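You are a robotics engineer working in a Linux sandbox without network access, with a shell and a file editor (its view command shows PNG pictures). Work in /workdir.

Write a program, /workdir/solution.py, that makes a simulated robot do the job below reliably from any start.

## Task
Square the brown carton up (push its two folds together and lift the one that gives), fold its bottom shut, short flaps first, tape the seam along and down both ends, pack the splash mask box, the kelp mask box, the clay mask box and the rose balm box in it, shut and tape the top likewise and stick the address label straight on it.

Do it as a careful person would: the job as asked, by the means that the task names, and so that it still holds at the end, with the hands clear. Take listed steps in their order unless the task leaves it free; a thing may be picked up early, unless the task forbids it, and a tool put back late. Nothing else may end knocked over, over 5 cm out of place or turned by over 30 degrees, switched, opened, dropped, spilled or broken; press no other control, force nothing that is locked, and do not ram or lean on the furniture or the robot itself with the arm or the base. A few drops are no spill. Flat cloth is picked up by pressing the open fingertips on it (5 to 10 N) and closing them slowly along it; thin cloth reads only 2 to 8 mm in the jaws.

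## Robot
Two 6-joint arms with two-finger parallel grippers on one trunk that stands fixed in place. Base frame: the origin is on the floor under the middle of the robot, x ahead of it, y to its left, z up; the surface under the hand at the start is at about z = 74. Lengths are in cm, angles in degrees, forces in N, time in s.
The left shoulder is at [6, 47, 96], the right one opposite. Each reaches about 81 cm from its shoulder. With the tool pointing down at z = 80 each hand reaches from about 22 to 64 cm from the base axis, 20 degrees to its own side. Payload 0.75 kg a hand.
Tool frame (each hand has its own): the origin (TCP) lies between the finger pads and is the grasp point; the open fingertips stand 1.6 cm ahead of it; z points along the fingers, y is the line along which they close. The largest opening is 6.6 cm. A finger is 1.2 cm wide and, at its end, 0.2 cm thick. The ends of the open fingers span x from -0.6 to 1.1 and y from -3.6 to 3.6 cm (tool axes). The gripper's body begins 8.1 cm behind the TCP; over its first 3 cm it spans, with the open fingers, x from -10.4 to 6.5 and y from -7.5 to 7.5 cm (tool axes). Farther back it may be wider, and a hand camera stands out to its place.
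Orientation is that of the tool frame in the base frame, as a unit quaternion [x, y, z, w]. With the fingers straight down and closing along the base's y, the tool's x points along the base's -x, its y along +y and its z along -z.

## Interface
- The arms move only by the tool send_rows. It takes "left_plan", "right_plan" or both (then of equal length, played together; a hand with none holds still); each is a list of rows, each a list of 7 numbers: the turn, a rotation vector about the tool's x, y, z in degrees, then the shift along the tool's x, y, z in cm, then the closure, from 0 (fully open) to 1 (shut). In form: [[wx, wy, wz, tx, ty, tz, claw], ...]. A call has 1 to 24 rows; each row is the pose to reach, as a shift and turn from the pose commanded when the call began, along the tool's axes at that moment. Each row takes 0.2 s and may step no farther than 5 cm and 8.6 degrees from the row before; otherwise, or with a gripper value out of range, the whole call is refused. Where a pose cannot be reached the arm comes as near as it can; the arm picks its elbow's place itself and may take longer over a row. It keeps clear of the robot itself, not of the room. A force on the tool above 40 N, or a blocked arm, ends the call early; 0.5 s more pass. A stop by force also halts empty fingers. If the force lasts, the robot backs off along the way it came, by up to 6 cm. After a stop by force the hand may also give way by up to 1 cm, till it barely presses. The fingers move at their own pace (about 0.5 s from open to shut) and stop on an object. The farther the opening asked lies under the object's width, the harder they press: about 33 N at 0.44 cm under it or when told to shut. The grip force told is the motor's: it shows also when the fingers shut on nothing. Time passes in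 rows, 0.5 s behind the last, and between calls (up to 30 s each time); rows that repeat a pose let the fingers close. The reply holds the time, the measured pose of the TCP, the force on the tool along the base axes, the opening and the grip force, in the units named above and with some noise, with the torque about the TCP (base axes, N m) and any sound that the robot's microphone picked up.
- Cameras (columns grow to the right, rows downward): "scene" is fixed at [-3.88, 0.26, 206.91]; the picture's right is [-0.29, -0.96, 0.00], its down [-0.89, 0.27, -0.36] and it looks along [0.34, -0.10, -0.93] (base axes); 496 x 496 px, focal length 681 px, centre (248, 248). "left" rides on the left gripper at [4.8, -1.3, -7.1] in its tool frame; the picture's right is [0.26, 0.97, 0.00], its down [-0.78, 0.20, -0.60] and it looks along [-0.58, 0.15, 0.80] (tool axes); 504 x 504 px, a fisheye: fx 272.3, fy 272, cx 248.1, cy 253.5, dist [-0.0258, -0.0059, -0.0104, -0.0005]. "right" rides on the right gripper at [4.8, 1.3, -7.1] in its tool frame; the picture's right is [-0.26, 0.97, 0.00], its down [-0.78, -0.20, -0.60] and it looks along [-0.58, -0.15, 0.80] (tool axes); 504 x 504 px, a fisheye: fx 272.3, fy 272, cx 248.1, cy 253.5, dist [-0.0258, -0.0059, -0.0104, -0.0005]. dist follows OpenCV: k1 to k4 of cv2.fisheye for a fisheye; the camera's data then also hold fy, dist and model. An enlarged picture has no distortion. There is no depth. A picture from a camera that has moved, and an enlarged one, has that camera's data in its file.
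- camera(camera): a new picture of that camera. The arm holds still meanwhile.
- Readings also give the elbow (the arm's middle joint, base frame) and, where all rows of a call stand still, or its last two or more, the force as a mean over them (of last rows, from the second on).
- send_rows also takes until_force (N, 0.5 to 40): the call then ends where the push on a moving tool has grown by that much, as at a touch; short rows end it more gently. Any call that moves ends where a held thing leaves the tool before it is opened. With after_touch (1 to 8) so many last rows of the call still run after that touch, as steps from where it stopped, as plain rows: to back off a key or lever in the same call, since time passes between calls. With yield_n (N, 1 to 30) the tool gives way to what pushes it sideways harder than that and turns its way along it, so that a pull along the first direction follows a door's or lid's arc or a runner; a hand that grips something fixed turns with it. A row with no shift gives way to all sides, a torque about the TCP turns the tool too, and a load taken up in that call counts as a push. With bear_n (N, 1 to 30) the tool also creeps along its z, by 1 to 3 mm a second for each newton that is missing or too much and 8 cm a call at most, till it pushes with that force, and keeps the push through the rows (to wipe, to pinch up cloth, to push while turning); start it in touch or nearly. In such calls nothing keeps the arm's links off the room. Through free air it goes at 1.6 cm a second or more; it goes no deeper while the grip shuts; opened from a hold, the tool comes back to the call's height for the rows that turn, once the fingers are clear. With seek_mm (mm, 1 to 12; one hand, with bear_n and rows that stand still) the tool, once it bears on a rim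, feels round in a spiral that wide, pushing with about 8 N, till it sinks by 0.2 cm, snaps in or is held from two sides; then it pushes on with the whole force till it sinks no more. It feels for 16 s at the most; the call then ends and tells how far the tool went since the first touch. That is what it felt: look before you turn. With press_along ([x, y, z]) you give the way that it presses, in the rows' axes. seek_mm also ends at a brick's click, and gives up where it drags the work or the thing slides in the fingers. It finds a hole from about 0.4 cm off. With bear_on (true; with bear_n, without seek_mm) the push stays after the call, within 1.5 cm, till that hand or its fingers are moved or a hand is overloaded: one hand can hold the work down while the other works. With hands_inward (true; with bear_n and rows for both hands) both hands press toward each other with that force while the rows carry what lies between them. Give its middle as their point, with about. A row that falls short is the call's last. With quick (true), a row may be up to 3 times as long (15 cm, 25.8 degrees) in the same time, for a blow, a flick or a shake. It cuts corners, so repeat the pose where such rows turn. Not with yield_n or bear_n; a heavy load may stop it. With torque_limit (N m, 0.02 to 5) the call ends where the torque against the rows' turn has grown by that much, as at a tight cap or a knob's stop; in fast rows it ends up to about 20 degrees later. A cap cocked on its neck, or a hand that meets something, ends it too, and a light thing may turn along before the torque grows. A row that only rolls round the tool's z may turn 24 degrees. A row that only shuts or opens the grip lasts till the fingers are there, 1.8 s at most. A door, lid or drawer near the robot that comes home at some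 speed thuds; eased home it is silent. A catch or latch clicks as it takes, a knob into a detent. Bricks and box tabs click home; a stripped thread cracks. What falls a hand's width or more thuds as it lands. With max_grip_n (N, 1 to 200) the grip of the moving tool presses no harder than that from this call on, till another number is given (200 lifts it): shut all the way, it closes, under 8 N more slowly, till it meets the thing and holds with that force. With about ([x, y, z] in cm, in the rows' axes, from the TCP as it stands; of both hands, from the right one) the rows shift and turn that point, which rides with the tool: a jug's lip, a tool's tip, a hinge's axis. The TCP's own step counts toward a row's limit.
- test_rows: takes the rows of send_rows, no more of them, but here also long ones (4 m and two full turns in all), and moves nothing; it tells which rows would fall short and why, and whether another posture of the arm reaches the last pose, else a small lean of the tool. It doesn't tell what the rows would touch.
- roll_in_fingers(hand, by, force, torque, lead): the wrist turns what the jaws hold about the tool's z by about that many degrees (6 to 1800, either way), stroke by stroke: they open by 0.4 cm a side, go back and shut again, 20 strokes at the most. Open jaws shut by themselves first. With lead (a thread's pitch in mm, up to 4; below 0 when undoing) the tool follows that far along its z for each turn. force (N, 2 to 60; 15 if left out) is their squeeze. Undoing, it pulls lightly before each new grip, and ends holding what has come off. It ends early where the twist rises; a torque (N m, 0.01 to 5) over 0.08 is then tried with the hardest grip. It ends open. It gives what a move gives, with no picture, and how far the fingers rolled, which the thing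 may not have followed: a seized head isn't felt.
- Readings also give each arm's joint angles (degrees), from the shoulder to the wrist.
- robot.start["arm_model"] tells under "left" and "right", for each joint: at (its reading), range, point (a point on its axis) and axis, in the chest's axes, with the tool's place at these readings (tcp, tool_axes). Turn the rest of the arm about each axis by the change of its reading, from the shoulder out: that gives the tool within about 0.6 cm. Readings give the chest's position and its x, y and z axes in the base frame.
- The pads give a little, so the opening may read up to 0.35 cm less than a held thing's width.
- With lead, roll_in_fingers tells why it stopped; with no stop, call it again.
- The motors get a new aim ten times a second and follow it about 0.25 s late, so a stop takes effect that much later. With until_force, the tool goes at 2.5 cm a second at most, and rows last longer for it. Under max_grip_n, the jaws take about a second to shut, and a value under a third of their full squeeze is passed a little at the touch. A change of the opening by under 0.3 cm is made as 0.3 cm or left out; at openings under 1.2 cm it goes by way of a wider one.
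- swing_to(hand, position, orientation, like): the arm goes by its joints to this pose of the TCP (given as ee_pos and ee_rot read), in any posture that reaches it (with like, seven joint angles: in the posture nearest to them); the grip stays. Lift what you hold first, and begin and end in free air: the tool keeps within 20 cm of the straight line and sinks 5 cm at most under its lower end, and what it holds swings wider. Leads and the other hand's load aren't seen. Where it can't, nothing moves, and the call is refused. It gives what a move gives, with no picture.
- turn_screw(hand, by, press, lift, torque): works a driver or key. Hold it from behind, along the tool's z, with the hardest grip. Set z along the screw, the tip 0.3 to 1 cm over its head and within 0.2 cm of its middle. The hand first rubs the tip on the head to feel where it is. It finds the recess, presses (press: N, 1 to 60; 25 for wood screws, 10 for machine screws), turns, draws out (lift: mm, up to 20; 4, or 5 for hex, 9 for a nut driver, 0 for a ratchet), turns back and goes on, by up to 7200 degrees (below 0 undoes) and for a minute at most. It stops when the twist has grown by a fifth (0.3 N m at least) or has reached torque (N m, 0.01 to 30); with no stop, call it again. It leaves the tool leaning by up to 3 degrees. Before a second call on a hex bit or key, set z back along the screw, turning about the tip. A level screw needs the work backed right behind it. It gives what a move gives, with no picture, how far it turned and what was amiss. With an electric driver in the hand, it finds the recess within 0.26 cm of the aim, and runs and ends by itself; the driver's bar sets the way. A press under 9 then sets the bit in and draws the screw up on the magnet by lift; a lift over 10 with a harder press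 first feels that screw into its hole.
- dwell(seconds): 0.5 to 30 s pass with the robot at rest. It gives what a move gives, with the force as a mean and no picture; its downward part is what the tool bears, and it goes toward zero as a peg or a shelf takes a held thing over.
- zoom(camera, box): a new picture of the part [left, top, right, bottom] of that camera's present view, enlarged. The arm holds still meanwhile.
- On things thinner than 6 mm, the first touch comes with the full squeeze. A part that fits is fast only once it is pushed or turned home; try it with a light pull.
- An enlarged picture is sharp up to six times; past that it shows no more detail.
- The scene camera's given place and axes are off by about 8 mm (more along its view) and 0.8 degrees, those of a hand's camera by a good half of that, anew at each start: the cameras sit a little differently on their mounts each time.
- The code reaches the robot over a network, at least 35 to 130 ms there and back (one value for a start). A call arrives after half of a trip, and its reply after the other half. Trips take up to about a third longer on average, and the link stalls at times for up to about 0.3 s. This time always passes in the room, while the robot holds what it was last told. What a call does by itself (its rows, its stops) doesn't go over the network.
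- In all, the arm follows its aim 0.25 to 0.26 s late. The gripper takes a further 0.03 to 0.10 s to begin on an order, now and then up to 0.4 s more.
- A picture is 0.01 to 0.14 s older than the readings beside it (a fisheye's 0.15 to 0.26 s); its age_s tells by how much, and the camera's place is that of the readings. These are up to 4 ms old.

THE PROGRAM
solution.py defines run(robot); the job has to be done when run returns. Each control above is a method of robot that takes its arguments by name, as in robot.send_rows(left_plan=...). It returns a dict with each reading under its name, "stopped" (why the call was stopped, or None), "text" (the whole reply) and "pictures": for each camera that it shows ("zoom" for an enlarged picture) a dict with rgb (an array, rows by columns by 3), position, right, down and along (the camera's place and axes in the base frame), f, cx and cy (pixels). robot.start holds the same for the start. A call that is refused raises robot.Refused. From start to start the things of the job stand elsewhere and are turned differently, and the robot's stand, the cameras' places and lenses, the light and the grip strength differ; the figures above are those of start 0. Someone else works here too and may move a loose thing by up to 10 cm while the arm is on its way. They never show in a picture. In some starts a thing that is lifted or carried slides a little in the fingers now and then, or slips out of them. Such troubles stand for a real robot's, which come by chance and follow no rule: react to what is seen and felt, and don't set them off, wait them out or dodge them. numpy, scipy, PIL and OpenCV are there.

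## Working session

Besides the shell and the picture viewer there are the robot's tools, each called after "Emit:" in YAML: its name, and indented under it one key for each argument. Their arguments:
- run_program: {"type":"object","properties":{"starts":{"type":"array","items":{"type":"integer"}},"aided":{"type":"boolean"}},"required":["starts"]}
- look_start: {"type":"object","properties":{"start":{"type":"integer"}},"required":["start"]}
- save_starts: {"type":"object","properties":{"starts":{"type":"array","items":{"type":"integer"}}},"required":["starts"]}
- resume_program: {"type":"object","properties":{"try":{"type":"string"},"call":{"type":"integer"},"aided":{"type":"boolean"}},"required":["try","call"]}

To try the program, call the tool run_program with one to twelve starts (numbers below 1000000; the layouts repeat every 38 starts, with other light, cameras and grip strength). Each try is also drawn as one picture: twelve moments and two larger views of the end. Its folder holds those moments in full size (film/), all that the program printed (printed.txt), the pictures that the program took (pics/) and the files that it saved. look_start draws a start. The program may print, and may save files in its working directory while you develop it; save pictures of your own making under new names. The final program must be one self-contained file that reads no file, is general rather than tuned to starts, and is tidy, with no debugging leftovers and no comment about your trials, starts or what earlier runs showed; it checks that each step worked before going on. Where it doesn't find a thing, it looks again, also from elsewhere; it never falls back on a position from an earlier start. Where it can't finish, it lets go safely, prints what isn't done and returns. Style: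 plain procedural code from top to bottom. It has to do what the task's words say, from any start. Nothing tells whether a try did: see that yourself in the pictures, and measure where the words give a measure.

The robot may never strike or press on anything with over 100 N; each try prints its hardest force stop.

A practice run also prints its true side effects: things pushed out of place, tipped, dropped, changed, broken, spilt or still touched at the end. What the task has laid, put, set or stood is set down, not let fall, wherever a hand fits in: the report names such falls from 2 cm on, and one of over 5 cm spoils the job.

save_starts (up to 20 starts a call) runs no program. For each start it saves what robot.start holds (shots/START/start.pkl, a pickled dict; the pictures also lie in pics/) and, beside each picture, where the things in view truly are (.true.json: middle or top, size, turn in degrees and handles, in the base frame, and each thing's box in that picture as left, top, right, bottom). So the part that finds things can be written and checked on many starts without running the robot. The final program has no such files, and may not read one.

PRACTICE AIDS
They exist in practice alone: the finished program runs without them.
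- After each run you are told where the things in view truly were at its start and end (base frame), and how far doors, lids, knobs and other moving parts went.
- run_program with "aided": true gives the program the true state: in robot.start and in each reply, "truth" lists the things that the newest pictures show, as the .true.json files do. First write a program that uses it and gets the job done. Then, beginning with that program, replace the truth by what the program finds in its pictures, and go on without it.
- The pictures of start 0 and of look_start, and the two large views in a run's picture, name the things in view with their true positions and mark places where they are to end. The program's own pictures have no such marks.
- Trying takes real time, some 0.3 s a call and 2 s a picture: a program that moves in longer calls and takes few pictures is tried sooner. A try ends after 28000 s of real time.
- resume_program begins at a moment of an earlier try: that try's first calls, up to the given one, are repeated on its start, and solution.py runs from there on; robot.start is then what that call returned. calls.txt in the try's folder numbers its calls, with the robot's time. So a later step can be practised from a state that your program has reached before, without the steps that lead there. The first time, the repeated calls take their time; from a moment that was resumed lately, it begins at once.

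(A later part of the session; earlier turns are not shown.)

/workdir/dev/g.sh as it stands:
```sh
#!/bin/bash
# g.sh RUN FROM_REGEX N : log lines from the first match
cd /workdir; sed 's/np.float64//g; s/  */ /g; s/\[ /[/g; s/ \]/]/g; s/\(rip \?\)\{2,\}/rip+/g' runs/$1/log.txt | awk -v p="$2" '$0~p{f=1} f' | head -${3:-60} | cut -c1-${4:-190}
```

```bash
cd /workdir; cat src/e_boxes.py
```

```text
# ---------------------------------------------------------------- moving the boxes

def workable(hand, pose, around, opening=6.4):
    """Whether the hand can come down to this pose."""
    return slack(hand, pose) > 0.8 and leeway(hand, [shifted(pose, 7 * Z), pose]) > 0.8 \
        and all(clearance(hand_parts(shifted(pose, up * Z), opening), around) > 0.2 for up in (0, 7, 3.5))


def holds(hand, size):
    return abs(width(hand) - size + 0.15) < 0.6


def box_grips(name, tilts=(0, 15, 30, 42)):
    """Ways to hold a box, each a hand and its pose in the box's frame, the handiest first."""
    length, breadth, height = size_of(name)
    return [(hand, by_tip((height / 2 - dip) * Z, about_z(yaw) @ about_y(tilt) @ tool(-Z, X)))
            for dip in (2.2, 1.5) for tilt in sorted({*tilts, *(-vec(*tilts))}, key=abs)
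            for yaw in range(0, 360, 90 if length == breadth else 180) for hand in HANDS]


def picking_pose(name, x, hand, hold, around):
    """The hand's pose on a box that stands at x, rolled if need be: the box then follows the jaws."""
    tip, (_, breadth, height) = hold[0] + hold[1] @ TIP, size_of(name)
    dip, pivot = height / 2 - tip[2], np.cross(Z, hold[1][:, 1])
    for roll in (0, 8, -8, 16, -16, 24, -24):
        if breadth + dip * abs(sin(roll)) < 6.15 and dip - breadth / 2 * abs(sin(roll)) > 0.7:
            own = by_tip(tip - dip * sin(roll) / 2 * hold[1][:, 1], turn(roll * pivot) @ hold[1])
            pose = attach(on_table(name, x), own)
            if workable(hand, pose, around):
                return pose
    return None


def approach(name, hand, pose):
    """Brings the hand near a pose on a thing and measures the thing from there. Returns the pose,
    corrected, or None if the thing has been moved."""
    seen = on_table(name, S.spot[name])
    travel(hand, shifted(pose, 7 * Z))
    if confirm(name, glance(seen[0], 20, hand)) and norm(S.spot[name][:2] - seen[0][:2]) < 1.5:
        return attach(on_table(name, S.spot[name]), attach(invert(seen), pose))
    return None


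def pick(name, hand, hold):
    """Takes a box up. False if it had moved or was missed."""
    park(OTHER[hand])
    grip(hand, 0)
    pose = approach(name, hand, picking_pose(name, S.spot[name], hand, hold, others(name)))
    if not pose:
        return False
    go({hand: shifted(pose, 4 * tool(pose[1][:, 1], Z)[:, 0])})
    if move({hand: pose}, step=1.2) and lag(hand)[2] > -0.9:
        settle(hand)
        grip(hand, 1)
        if holds(hand, size_of(name)[1]):
            S.hold[hand], S.load[hand], S.carrying[hand] = hold, placed(S.shape[name][0], *invert(hold)), name
            del S.parts[name]
            shift(hand, 7 * Z, step=2.5)
            return True
    status(hand, 'missed') #dev
    grip(hand, 0)
    shift(hand, 7 * Z)
    return False


def let_go(hand, claw=0):
    S.load[hand], S.point[hand] = [], TIP
    S.carrying.pop(hand, None)
    grip(hand, claw)


def set_down(name, hand, x):
    """Stands the held box on the table at x, y and yaw."""
    pose = attach(on_table(name, x), S.hold[hand])
    travel(hand, shifted(pose, 7 * Z))
    go({hand: shifted(pose, 2.5 * Z)})
    move({hand: shifted(pose, -0.2 * Z)}, step=0.8)
    let_go(hand)
    note(name, x)
    shift(hand, 7 * Z)
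    confirm(name, glance(pose[0], 18, hand))


def free_spots(name, keep_out):
    """Where a box could stand, the best first: roomy, near a hand and near where it is."""
    grid = np.stack(np.meshgrid(np.arange(S.near - 10, 76, 0.5), np.arange(S.span[0] - 10, S.span[1] + 10, 0.5),
                                S.table + vec(0.5, size_of(name)[2], LABEL_ON_FEEDER[2]), indexing='ij'), -1)
    spots = np.array(list(product(np.arange(S.near + 2, 64, 1.5), np.arange(*S.span, 1.5), range(0, 360, 30))))
    base = np.array(corners(*(np.linspace(-size / 2, size / 2, 2 + int(size / 2)) for size in size_of(name)[:2]), [0]))
    points = np.einsum('nij,pj->npi', turn(spots[:, 2:] * Z), base)[..., :2] + spots[:, None, :2]
    cell = np.round((points - grid[0, 0, 0, :2]) * 2).astype(int)
    free, roomy = (gaps(grid[:, :, :levels], [part for part in parts if cloud([part])[:, 2].min() < S.table + 8])
                   .min(2)[cell[..., 0], cell[..., 1]].min(1) for parts, levels in ((keep_out, 2), (others(name), 3)))
    far = np.min([np.linalg.norm(spots[:, :2] - shoulder(hand)[:2], axis=1) for hand in HANDS], axis=0)
    cost = np.maximum(far - 52, 0) - 3 * np.minimum(roomy, 4.5) - np.minimum(free, 4) \
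        + 0.2 * np.linalg.norm(spots[:, :2] - S.spot[name][:2], axis=1)
    keep = (free > 1.2) & (roomy > 1.2) & (points[..., 0].min(1) > S.near - 0.5) & (points[..., 1].max(1) < S.span[1])
    return spots[keep][np.argsort(cost[keep])]


def grips_at(name, x):
    around = others(name)
    return [way for way in box_grips(name) if picking_pose(name, x, *way, around)]


def shift_box(name, keep_out, suits=None):
    """Tries to move a box to a free spot that suits. False if there is none that it can be taken to."""
    around, ways = others(name), grips_at(name, S.spot[name])
    for x in free_spots(name, keep_out)[:1500] if ways else ():
        way = next((way for way in ways if workable(way[0], attach(on_table(name, x), way[1]), around)), None)
        if way and (not suits or suits(name, x)):
            log('shift', name, way[0], S.spot[name], x, 'lasting' if suits else '') #dev
            if pick(name, *way):
                set_down(name, way[0], x)
            return True
    return False


def hand_over(name):
    """Tries to move a box that only the left hand reaches to where the right one can take it."""
    return {way[0] for way in grips_at(name, S.spot[name])} == {'left'} \
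        and shift_box(name, [], lambda name, x: x[1] < 12 and sum(way[0] == 'right' for way in grips_at(name, x)) > 2)


def dragging_pose(name, hand, x, along, side):
    """The shut fingertips on top of a box, so far along it, from the shoulder's side; either finger may be uppermost."""
    top = on_table(name, x)[0] + along * heading(x[2]) + (size_of(name)[2] / 2 + 0.2) * Z
    return leaning(hand, top, jaws(heading(yaw_of(top - shoulder(hand))) * sin(30) - cos(30) * Z, side * Z), 1.5)


def drag_box(name):
    """Tries to draw a box that can't be picked up to where it can be. False if there is no way."""
    start, around, end = S.spot[name], others(name), size_of(name)[0] / 2 - 1.8
    yaws = sorted(range(40, 321, 20), key=lambda yaw: abs(yaw - 180))
    for touch, distance, yaw, hand in product(product((0, end, -end), (1, -1)), (5, 8, 11, 15), yaws, HANDS):
        spots = [start + distance * share * heading(yaw) for share in np.linspace(0, 1, 5)]
        if all(workable(hand, dragging_pose(name, hand, x, *touch), around, 0) for x in spots[::2]) \
                and gap_between([model_of(name)(x)[0] for x in spots[1:]], around) > 0.8 \
                and all(grips_at(name, x) for x in spots[3:]):
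            log('drag', name, hand, start, spots[-1]) #dev
            park(OTHER[hand])
            grip(hand, 0)
            pose = approach(name, hand, dragging_pose(name, hand, start, *touch))
            if pose:
                grip(hand, 1)
                go({hand: shifted(pose, 1.2 * Z)})
                move({hand: pose}, step=0.5, hold=2, pushes={hand: -3 * Z})
                move({hand: dragging_pose(name, hand, spots[-1], *touch)}, step=1, hold=1)
                ease(hand)
                shift(hand, 7 * Z)
                note(name, spots[-1])
                grip(hand, 0)
                confirm(name, glance(on_table(name, spots[-1])[0], 18, hand))
            return True
    return False
```

```bash
cd /workdir; for d in runs/*; do [ -f $d/log.txt ] && grep -H -i "TROUBLE.*slipped\|left the tool" $d/log.txt | cut -c6-130; done | tail -30; ls runs | sed 's/.*_start//' | sort -n | uniq -c | awk '{printf "%s:%s ",$2,$1}'; echo
```

```text
100_start36/log.txt:  ! 298.3 {'stopped': 'stopped in row 3 (right hand): the held thing left the tool; the commanded pose is
100_start36/log.txt:  ! 1547.9 {'stopped': 'stopped in row 3 (left hand): the held thing left the tool; the commanded pose is
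100_start36/log.txt:  ! 1912.5 {'stopped': 'stopped in row 1 (right hand): the held thing left the tool; the commanded pose i
101_start13/log.txt:  ! 221.9 {'stopped': 'stopped in row 20 (left hand): the held thing left the tool; the commanded pose is
110_start13/log.txt:  ! 219.4 {'stopped': 'stopped in row 3 (left hand): the held thing left the tool; the commanded pose is 
110_start13/log.txt:TROUBLE the splash mask box slipped out of the fingers 219.4
110_start13/log.txt:  ! 1129.1 {'stopped': 'stopped in row 6 (left hand): the held thing left the tool; the commanded pose is
110_start13/log.txt:TROUBLE the kelp mask box slipped out of the fingers 1129.1
110_start13/log.txt:  ! 2307.4 {'stopped': 'stopped in row 15 (right hand): the held thing left the tool; the commanded pose 
110_start13/log.txt:TROUBLE the gun slipped out of the fingers 2307.4
110_start19/log.txt:  ! 2121.8 {'stopped': 'stopped in row 23 (right hand): the held thing left the tool; the commanded pose 
110_start19/log.txt:TROUBLE the gun slipped out of the fingers 2121.8
112_start22/log.txt:  ! 228.8 {'stopped': 'stopped in row 3 (right hand): the held thing left the tool; the commanded pose is
112_start22/log.txt:TROUBLE the splash mask box slipped out of the fingers 228.8
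0:5 1:2 3:1 4:2 5:2 6:1 9:5 10:1 11:1 12:2 13:7 17:17 19:2 20:1 22:1 24:81 28:2 29:1 33:2 36:4 41:1 48:1 72:1 
```

```bash
cd /workdir; ls runs/110_start13 | tr '\n' ' '; dev/g.sh 110_start13 'TROUBLE the gun' 22 170; echo; grep -n "2121.8" -B6 runs/110_start19/log.txt | cut -c1-170;  dev/g.sh 110_start19 'TROUBLE the gun' 12 170; dev/g.sh 100_start36 '1912.5' 6
```

```text
calls.txt film film.png log.txt pics printed.txt s0.pkl s1.pkl s2.pkl s3.pkl s4.pkl s5.pkl s6.pkl s7.pkl s8.pkl s9.pkl solution.py TROUBLE the gun slipped out of the fingers 2307.4
 t2307.4 l tip[32.63 56.89 106.23] lag[0. 0. 0.] r[0. 0. 0.] push[0. 0. 0.] F[1.1 1.7 0.4] w0.0 q[-22. -20. 107. 2. 84. -2.] stopped in row 15 (right hand)
 t2307.4 r tip[53.37 -46.52 97.07] lag[0. 0. 0.] r[0. 0. 0.] push[0. 0. 0.] F[2.9 -0.1 0.] w0.0 q[-2. 3. 108. 11. 36. 155.] stopped in row 15 (right hand)
see 2335.4 [40.41 -10.59 -33.56] corner 86.5 [44. 108. 102. 110.] 0.43
 true 2335.4 C[35.5, -16.8, 79.7]y146t90 ftf=90 ktf=90 kw=90 ltf=90 lw=90 rtf=92 rw=90
find gun [59.13 -45.78 17.3 0.23 -0.77 -0.1] 0.68 next [] cpu 212
confirm 2388.0 gun True [59.26 -45.84 16.99] d [0.13 -0.06 -0.31] 0.69
gripped t2395.0 r tip[52.59 -50.56 74.95] lag[0.21 -0.08 0.08] r[-0.3 0.2 0.1] push[0. 0. 0.] F[0.6 0.2 -0.2] w2.18 q[-10. 31. 116. 66. 14. 90.] 
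confirm 2408.4 gun True [60.81 -43.98 10.42] d [-0.44 0.54 5.29] 0.67
see 2424.3 [40.06 -10.35 -33.66] corner 89.5 [90. 90. 90. 90.] 0.44
 true 2424.3 C[35.5, -16.8, 79.7]y146t90 ftf=90 ktf=90 kw=90 ltf=90 lw=90 rtf=92 rw=90
strip [-0.01 0.] 0.52
== 9 stick the label on 2435.2 cpu 222
skew 0 2.0
confirm 2444.7 feeder True [60.15 31.57 -78.71] d [0. -0.04 0.07] 0.61
label [2.37 -0. -0.31] 0.25
see 2515.1 [39.56 -9.52 -33.31] corner 89.5 [90. 90. 90. 90.] 0.54
 true 2515.1 C[35.0, -16.0, 79.7]y147t90 ftf=90 ktf=90 kw=90 ltf=90 lw=90 rtf=91 rw=90
label [-1.31 0.88 0.23] 0.79

259- t2031.2 r tip[ 20.9    4.39 109.19] lag[-0.37  0.59  0.5 ] r[-1.4 -2.2  0.4] push[-0.2 -0.3  4. ] F[-0.2 -0.8 -5.4] w2.28 q[ 88.  17.  70. -41.  72.  29.] 
260-confirm 2068.2 gun True [ 51.36 -45.64  25.33] d [ 0.8  -0.45 -1.  ] 0.69
261-see 2085.1 [ 40.18 -10.28 -34.4 ] corner 89.4 [45. 94. 92. 94.] 0.49
262-   true 2085.1 C[35.9, -16.8, 79.7]y145t90 ftf=90 ktf=90 kw=90 ltf=90 lw=90 rtf=90 rw=90
263-confirm 2106.1 gun True [ 51.37 -45.63  25.39] d [0.01 0.   0.05] 0.68
264-gripped t2113.8 r tip[ 46.08 -51.13  75.21] lag[-0.4  -0.2  -0.38] r[ 0.3 -0.7  1. ] push[0. 0. 0.] F[ 0.3  0.7 -0.5] w2.19 q[-17.  25. 129.  84.  21.  58.] 
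265:  ! 2121.8 {'stopped': 'stopped in row 23 (right hand): the held thing left the tool; the commanded pose is now the measured one'}
266:TROUBLE the gun slipped out of the fingers 2121.8
267: t2121.8 l tip[ 32.52  56.99 106.88] lag[0. 0. 0.] r[0. 0. 0.] push[0. 0. 0.] F[0.9 1.3 0.8] w6.6 q[-22. -20. 107.   2.  84.  -1.] stopped in row 23 (right hand)
268: t2121.8 r tip[ 61.08 -29.8  104.09] lag[0. 0. 0.] r[0. 0. 0.] push[0. 0. 0.] F[ 0.  -0.2 -0.1] w0.0 q[  5.  23.  70.  39.  62. -13.] stopped in row 23 (right hand)
TROUBLE the gun slipped out of the fingers 2121.8
 t2121.8 l tip[32.52 56.99 106.88] lag[0. 0. 0.] r[0. 0. 0.] push[0. 0. 0.] F[0.9 1.3 0.8] w6.6 q[-22. -20. 107. 2. 84. -1.] stopped in row 23 (right hand)
 t2121.8 r tip[61.08 -29.8 104.09] lag[0. 0. 0.] r[0. 0. 0.] push[0. 0. 0.] F[0. -0.2 -0.1] w0.0 q[5. 23. 70. 39. 62. -13.] stopped in row 23 (right hand)
see 2145.2 [40.19 -10.28 -34.45] corner 90.1 [45. 94. 79. 92.] 0.48
 true 2145.2 C[35.9, -16.8, 79.7]y145t90 ftf=90 ktf=90 kw=90 ltf=90 lw=90 rtf=90 rw=90
find gun None 0.56 next [] cpu 178
find gun [65.37 -27.19 -110.44 -0. 0.4 0.1] 0.56 next [] cpu 248
TROUBLE the tape gun is out of reach 2209.0
 t2209.0 l tip[32.67 56.8 107.77] lag[0.32 0.02 -0.25] r[0.4 -0.4 0.1] push[0. 0. 0.] F[-0.7 0.9 0.4] w6.6 q[-20. -21. 105. -0. 85. 0.] 
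 t2209.0 r tip[32.62 -56.67 107.6] lag[0.37 -0.15 -0.07] r[0.8 -1.1 -0.6] push[0. 0. 0.] F[-0.1 -0.1 -0.3] w6.6 q[-21. -21. 106. 1. 84. -0.] 
see 2226.8 [40.18 -10.28 -34.47] corner 90.0 [45. 93. 79. 92.] 0.48
 true 2226.8 C[35.9, -16.8, 79.7]y145t90 ftf=90 ktf=90 kw=90 ltf=90 lw=90 rtf=90 rw=90
 ! 1912.5 {'stopped': 'stopped in row 1 (right hand): the held thing left the tool; the commanded pose is now the measured one'}
holding t1928.0 l tip[32.42 -6.47 85.61] lag[-0.01 0.07 0.17] r[-0.2 -0.3 0.1] push[0. 0. -16.] F[4. -5.8 11.6] w6.57 q[70. 37. 76. -27. 44. 52.] 
 1928.0 C[33.5, -16.4, 79.7]y146t90 fbf=90 ftf=90 ktf=90 kw=90 ltf=90 lw=90 rtf=90 rw=90
 gun fit [2.83 -7.67 2.92 -0.78 -0.03 0.07] 0.18
TROUBLE the tape gun does not sit in the hand as it should 1929.2
find gun None 0.00
```

View /workdir/runs/110_start19/film.png

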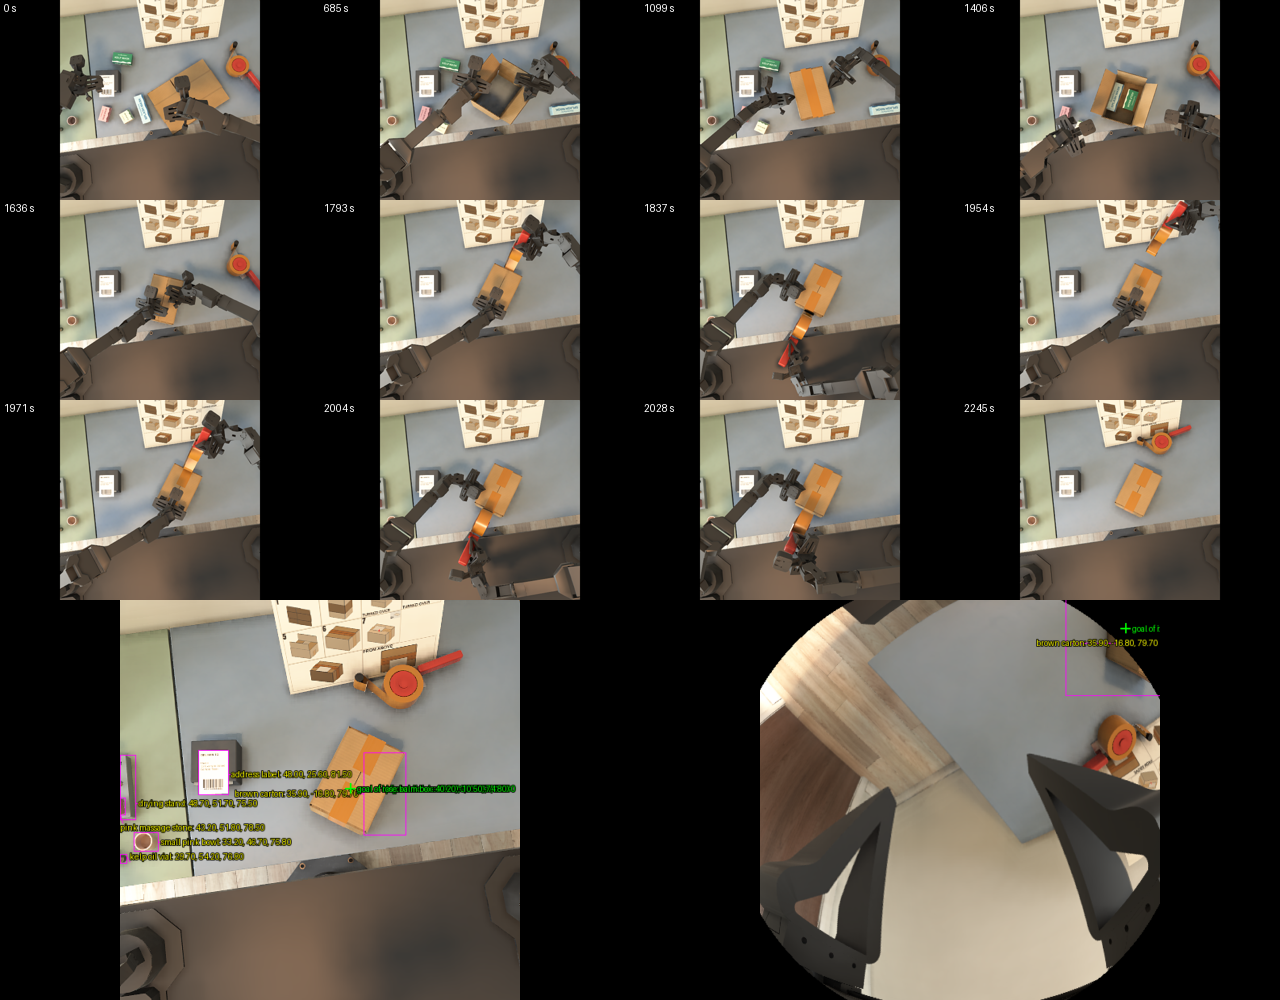

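```bash
cd /workdir; cat src/c_fit.py; ls dev; sed -n '/^def view_of\|^def picture/,/^def /p' src/b_vision.py | head -50
```

```text
# ---------------------------------------------------------------- fitting shapes to pictures

def outline(parts):
    pieces = [shape.pieces @ axes.T for shape, _, axes in parts]
    for own, (_, place, _) in zip(pieces, parts):
        own[:, 0] += place
    return np.concatenate(pieces)


def facing(view, pieces, parts):
    """Which pieces of edges the parts themselves leave open to the camera."""
    middle, _, a, b = pieces.swapaxes(0, 1)
    back = view.origin - middle
    one, other = (a * back).sum(1) > 0, (b * back).sum(1) > 0
    return np.where((a * b).sum(1) < 0.8, one | other, one ^ other) \
        & (first_hit(parts, view.origin, -unit(back)) > np.linalg.norm(back, axis=1) - 0.3)


def edges_near(view, pieces, shifts):
    """The picture's edges beside each piece: how far off (pixels) and how clear they are, how far
    each of the shifts moves the piece across itself, and how exact a match can be."""
    line = project(view, pieces[:, :1] + pieces[:, 1:2] * np.linspace(-0.8, 0.8, 7)[:, None])
    across = unit(line[:, -1] - line[:, 0] + 1e-9)[:, ::-1] * vec(1, -1)
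    effect = ((project(view, pieces[:, 0] + 0.01 * shifts) - line[:, 3]) * across).sum(-1).T / 0.01
    exact = np.hypot(0.7, 0.08 * view.focal[0] / np.linalg.norm(pieces[:, 0] - view.origin, axis=1))
    span = 2.5 * np.linalg.norm(effect, axis=1) + 3 * exact
    offsets = np.arange(-2 - int(min(span.max(), 70)), 3 + int(min(span.max(), 70)))
    pixels = line[:, None] + across[:, None, None] * offsets[:, None, None]
    tone = sample(view.tone, pixels.reshape(len(line), -1, 2)).reshape(len(line), -1, 7, 3)
    steps = np.sort(tone[:, 2:] - tone[:, :-2], axis=2)[:, :, 2:5].mean(2)
    slope = np.linalg.norm(steps, axis=-1)
    before, at, after = slope[:, :-2], slope[:, 1:-1], slope[:, 2:]
    peak = (at > before) & (at >= after) & (at > 0.025) & (np.abs(offsets[2:-2]) < span[:, None])
    where = offsets[2:-2] + (after - before) / np.maximum(4 * at - 2 * before - 2 * after, 1e-6) * peak
    clear = peak * at / (at + 0.06)
    best = np.argsort(-clear, axis=1)[:, :5]
    return np.take_along_axis(where, best, 1), np.take_along_axis(clear, best, 1), effect, exact


def sightings(model, x, spread, views, around):
    parts = model(x)
    pieces = outline(parts)
    shifts = np.array([outline(model(x + 0.01 * d))[:, 0] - pieces[:, 0] for d in np.diag(spread)]) / 0.01
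    found = []
    for view in views:
        ends = project(view, pieces[:, :1] + pieces[:, 1:2] * vec(-1, 0, 1)[:, None])
        keep = np.flatnonzero(in_sight(view, pieces[:, 0], ends[:, 1])
                              & (np.linalg.norm(ends[:, 2] - ends[:, 0], axis=1) > 5))
        keep = keep[facing(view, pieces[keep], parts + list(around))]
        if len(keep):
            found.append(edges_near(view, pieces[keep], shifts[:, keep]))
    return [np.concatenate(column) for column in zip(*found)]


def fit(model, x, spread, views, around=(), scales=(1, 0.35, 0.1)):
    """Moves a model's parameters, by about their spread at most, till its edges lie on those of the
    pictures. Returns them and how well the pictures bear them out, from 0 to 1."""
    x, spread, chance = np.array(x, float), np.array(spread, float), np.random.default_rng(0)
    gone, support = np.zeros(len(x)), 0.0
    for scale in scales:
        seen = sightings(model, x, spread * scale, views, around)
        if not seen:
            return x, 0.0
        where, clear, effect, exact = seen
        blur = np.hypot(exact, 0.25 * np.linalg.norm(effect, axis=1))

        def matches(step, tolerance):
            return clear * np.exp(-0.5 * (((step @ effect.T)[..., None] - where) / tolerance[:, None]) ** 2)

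        trials = np.vstack([np.zeros(len(x)), chance.normal(size=(300, len(x)))])
        step = trials[np.argmax(matches(trials, blur).max(2).sum(1) - 0.5 * ((gone + trials * scale) ** 2).sum(1))]
        for share in (1, 1, 0.6, 0.3, 0.1, 0):
            tolerance = exact + share * (blur - exact)
            match = matches(step, tolerance)
            aim = where[np.arange(len(where)), match.argmax(1)]
            weighed = effect.T * match.max(1) / tolerance ** 2
            step = np.linalg.solve(weighed @ effect + scale ** 2 * np.eye(len(x)), weighed @ aim - scale * gone)
        x, gone = x + step * scale * spread, gone + step * scale
        support = matches(step, 1.3 * exact).max(1).sum() / (len(where) + 4)
    return x, float(support)


def edge_maps(view, grain):
    """How clear a straight edge lies near each pixel, for twelve directions; grain is in pixels."""
    shrink = max(1.0, grain / 3)
    tone = cv2.resize(view.tone, None, fx=1 / shrink, fy=1 / shrink, interpolation=cv2.INTER_AREA)
    dx, dy = cv2.Sobel(tone, -1, 1, 0) / 4, cv2.Sobel(tone, -1, 0, 1) / 4
    maps = []
    for angle in np.arange(12) * 15:
        stroke = np.zeros((9, 9), np.float32)
        for t in np.linspace(-4, 4, 17):
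            stroke[round(4 + t * sin(angle)), round(4 + t * cos(angle))] += 1 / 17
        across, along = (np.linalg.norm(cv2.filter2D(dx * a + dy * b, -1, stroke), axis=-1)
                         for a, b in ((sin(angle), -cos(angle)), (cos(angle), sin(angle))))
        slope = np.maximum(across - along, 0).astype(np.float32)
        clear = cv2.GaussianBlur(slope / (slope + 0.06), (0, 0), 1.0)
        maps.append(clear - 0.4 * cv2.GaussianBlur(clear, (0, 0), 5))
    return np.array(maps), shrink


def search(model, middle, radius, turns, views, count=6):
    """The likeliest places within the radius and turns of a model. Its parameters are x and y and then
    those of a turn, which begin with the yaw."""
    turns = np.reshape(turns, (len(turns), -1))
    ticks = np.arange(-radius, radius + 0.1, 0.6)
    grid = np.array([[(x, y, 0)] for x in ticks for y in ticks if np.hypot(x, y) <= radius])
    total, number = np.zeros((2, len(turns), len(grid)))
    for view in views:
        maps, shrink = edge_maps(view, 0.7 * view.focal[0] / norm(vec(*middle[:2], TABLE) - view.origin))
        for k, own in enumerate(turns):
            parts = model(vec(*middle[:2], *own))
            pieces = outline(parts)
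            pieces = pieces[facing(view, pieces, parts)]
            pieces = pieces[::1 + len(pieces) // 50]
            points = grid + pieces[:, 0]
            pixels = project(view, points)
            way = project(view, points + pieces[:, 1]) - pixels
            direction = np.round(np.degrees(np.arctan2(way[..., 1], way[..., 0])) / 15).astype(int) % 12
            seen = in_sight(view, points, pixels)
            cell = np.clip(pixels / shrink, 0, vec(*maps.shape[:0:-1]) - 1).astype(int)
            total[k] += (maps[direction, cell[..., 1], cell[..., 0]] * seen).sum(1)
            number[k] += seen.sum(1)
    score, found = total / (number + 0.3 * number.max() + 1), []
    for _ in range(count):
        k, i = np.unravel_index(score.argmax(), score.shape)
        found.append(vec(*(middle[:2] + grid[i, 0, :2]), *turns[k]))
        alike = (np.abs(wrap(turns[:, 0] - turns[k, 0], 180)) < 25) & (turns[:, 1:] == turns[k, 1:]).all(1)
        score[np.ix_(alike, np.linalg.norm(grid[:, 0] - grid[i], axis=1) < 2)] = -1
    return found
at.sh
ba.py
choose.py
col.py
core.py
dev.py
ed.py
fitk.py
g.sh
hand.py
io2.py
kfit.py
kin.py
l.sh
last.sh
lay.py
layouts.pkl
lib.py
maps.py
mk.sh
mock.py
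mocks.sh
mont.py
mont0.py
off.py
pics.py
search1.py
search2.py
src_ctx12
src_ctx14a
src_ctx15a
src_ctx9
tape_util.py
def picture(camera, box=None):
    if box is None:
        data = S.robot.camera(camera=camera)['pictures'][camera]
    else:
        data = S.robot.zoom(camera=camera, box=[int(round(v)) for v in box])['pictures']['zoom']
    axes = Rotation.from_matrix(np.column_stack([data['right'], data['down'], data['along']])).as_matrix()
    return prepare(SimpleNamespace(
        camera=camera, rgb=np.array(data['rgb']), told=(vec(*data['position']), axes),
        reply={key: value for key, value in S.reply.items() if key.startswith(HANDS)},
        focal=vec(data['f'], data.get('fy') or data['f']), centre=vec(data['cx'], data['cy']),
        dist=data['dist'] if data.get('model') == 'fisheye' else None))


def overview(middle, radius):
```

```bash
cd /workdir; cat dev/off.py; sed -n '/^def prepare/,/^def picture/p' src/b_vision.py; ls runs/110_start19/pics | tail -40 | grep png | tr '\n' ' '; cat runs/110_start19/pics/$(ls runs/110_start19/pics | grep json | tail -1) | head -c 600
```

```text
# offline helpers
import sys,glob,pickle,time
exec(''.join(open(f).read() for f in sorted(glob.glob('/workdir/src/*.py'))))
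np.set_printoptions(precision=2,suppress=True,linewidth=170)
def case(run):
    st=pickle.load(open(f'/workdir/runs/{run}/state.pkl','rb'));S.__dict__.update(st);S.table=TABLE;S.parts={};S.spot={}
    views,t=pickle.load(open(f'/workdir/runs/{run}/views.pkl','rb'))
    return [prepare(v) for v in views],t
def mont(ims,cols,path='/workdir/view/a.png',size=None):
    if size: ims=[cv2.resize(i,(size,int(size*i.shape[0]/i.shape[1])),interpolation=cv2.INTER_AREA) for i in ims]
    h=max(i.shape[0] for i in ims);w=max(i.shape[1] for i in ims);rows=-(-len(ims)//cols)
    out=np.zeros((rows*h,cols*w,3),np.uint8)
    for k,i in enumerate(ims):
        if i.ndim==2: i=np.dstack([i]*3)
        out[k//cols*h:k//cols*h+i.shape[0],k%cols*w:k%cols*w+i.shape[1]]=i
    cv2.imwrite(path,out[...,::-1])
def draw(view,parts,around=(),k=2,crop=True,col=(255,0,255)):
    im=cv2.resize(view.rgb,None,fx=k,fy=k,interpolation=cv2.INTER_CUBIC);P=outline(parts)
    ok=facing(view,P,list(parts)+list(around))&in_sight(view,P[:,0],project(view,P[:,0]))
    a=project(view,P[:,0]-.5*P[:,1])*k-.5;b=project(view,P[:,0]+.5*P[:,1])*k-.5
    for p,q in zip(a[ok],b[ok]): cv2.line(im,tuple((p*8).astype(int)),tuple((q*8).astype(int)),col,1,cv2.LINE_AA,3)
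    if crop and ok.any():
        lo=a[ok].min(0);hi=a[ok].max(0);c=(lo+hi)/2;h=(hi-lo).max()/2*1.15+8
        M=np.array([[1,0,h-c[0]],[0,1,h-c[1]]]);im=cv2.warpAffine(im,M.round(),(int(2*h),)*2)
    return im
RUNS=['068_start%d'%s for s in (9,12,17,19,36,20,29,24)];R70=['070_start%d'%s for s in (24,48,41,72)]
import json
def truth0(s):
    t={}
    for f in glob.glob(f'/workdir/shots/{s%38}/pics/000_*.true.json'): t.update({k['name']:k for k in json.load(open(f))['things']})
    return t
def state(path):
    S.__dict__.update(pickle.load(open(f'/workdir/runs/{path}.pkl','rb')));S.hold=getattr(S,'hold',{});S.packed=getattr(S,'packed',[])
def layout(s):
    L,S.near=pickle.load(open('/workdir/dev/layouts.pkl','rb'))[s];S.table=TABLE;S.shape=dict(SHAPES);S.spot={};S.parts={};S.packed=[];S.hold={};S.stuck=[];S.load={h:[] for h in HANDS}
    S.reply={'left_width':6.6,'right_width':6.6}
    for n,x in L.items(): note(n,x)
    note_carton(L['carton'],'on its side',2,OPEN)
    points = cloud(others());S.span = points[:, 1].min(), points[:, 1].max() + 4
def prepare(view):
    """Works out where the picture was taken from and where the arms hide the room."""
    view.origin, view.axes = place_camera(view, S.zero.get(view.camera), S.mount[view.camera])
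    height, breadth = view.rgb.shape[:2]
    grid = np.stack(np.meshgrid(np.arange(2, breadth, 4), np.arange(2, height, 4)), -1)
    depth = first_hit(arm_parts(view.camera, view.reply), view.origin, rays_of(view, grid.reshape(-1, 2)))
    depth = np.minimum(depth, 1000).reshape(grid.shape[:2]).astype(np.float32)
    if view.dist is not None:
        depth[np.linalg.norm(grid - view.centre, axis=-1) > 272] = 0
    view.depth = cv2.erode(depth, np.ones((3, 3), np.uint8))
    view.tone = cv2.GaussianBlur(np.log(view.rgb.astype(np.float32) + 30), (0, 0), 0.7)
    return view


def picture(camera, box=None):
910_left.png 911_right.png 912_scene.png 913_scene.png 919_zoom.png 920_left.png 940_zoom.png 941_left.png 942_right.png 943_scene.png 944_scene.png 949_zoom.png 950_left.png 970_zoom.png 971_left.png 972_right.png 973_scene.png 974_scene.png 979_zoom.png 980_left.png {"position": [38.84, 28.08, 91.76], "right": [-0.2109, -0.9774, 0.0145], "down": [-0.8072, 0.1825, 0.5614], "along": [-0.5513, 0.1067, -0.8274], "f": 272.3, "cx": 248.1, "cy": 253.5, "fy": 272.0, "dist": [-0.0258, -0.0059, -0.0104, -0.0005], "model": "fisheye", "age_s": 0.196}
```

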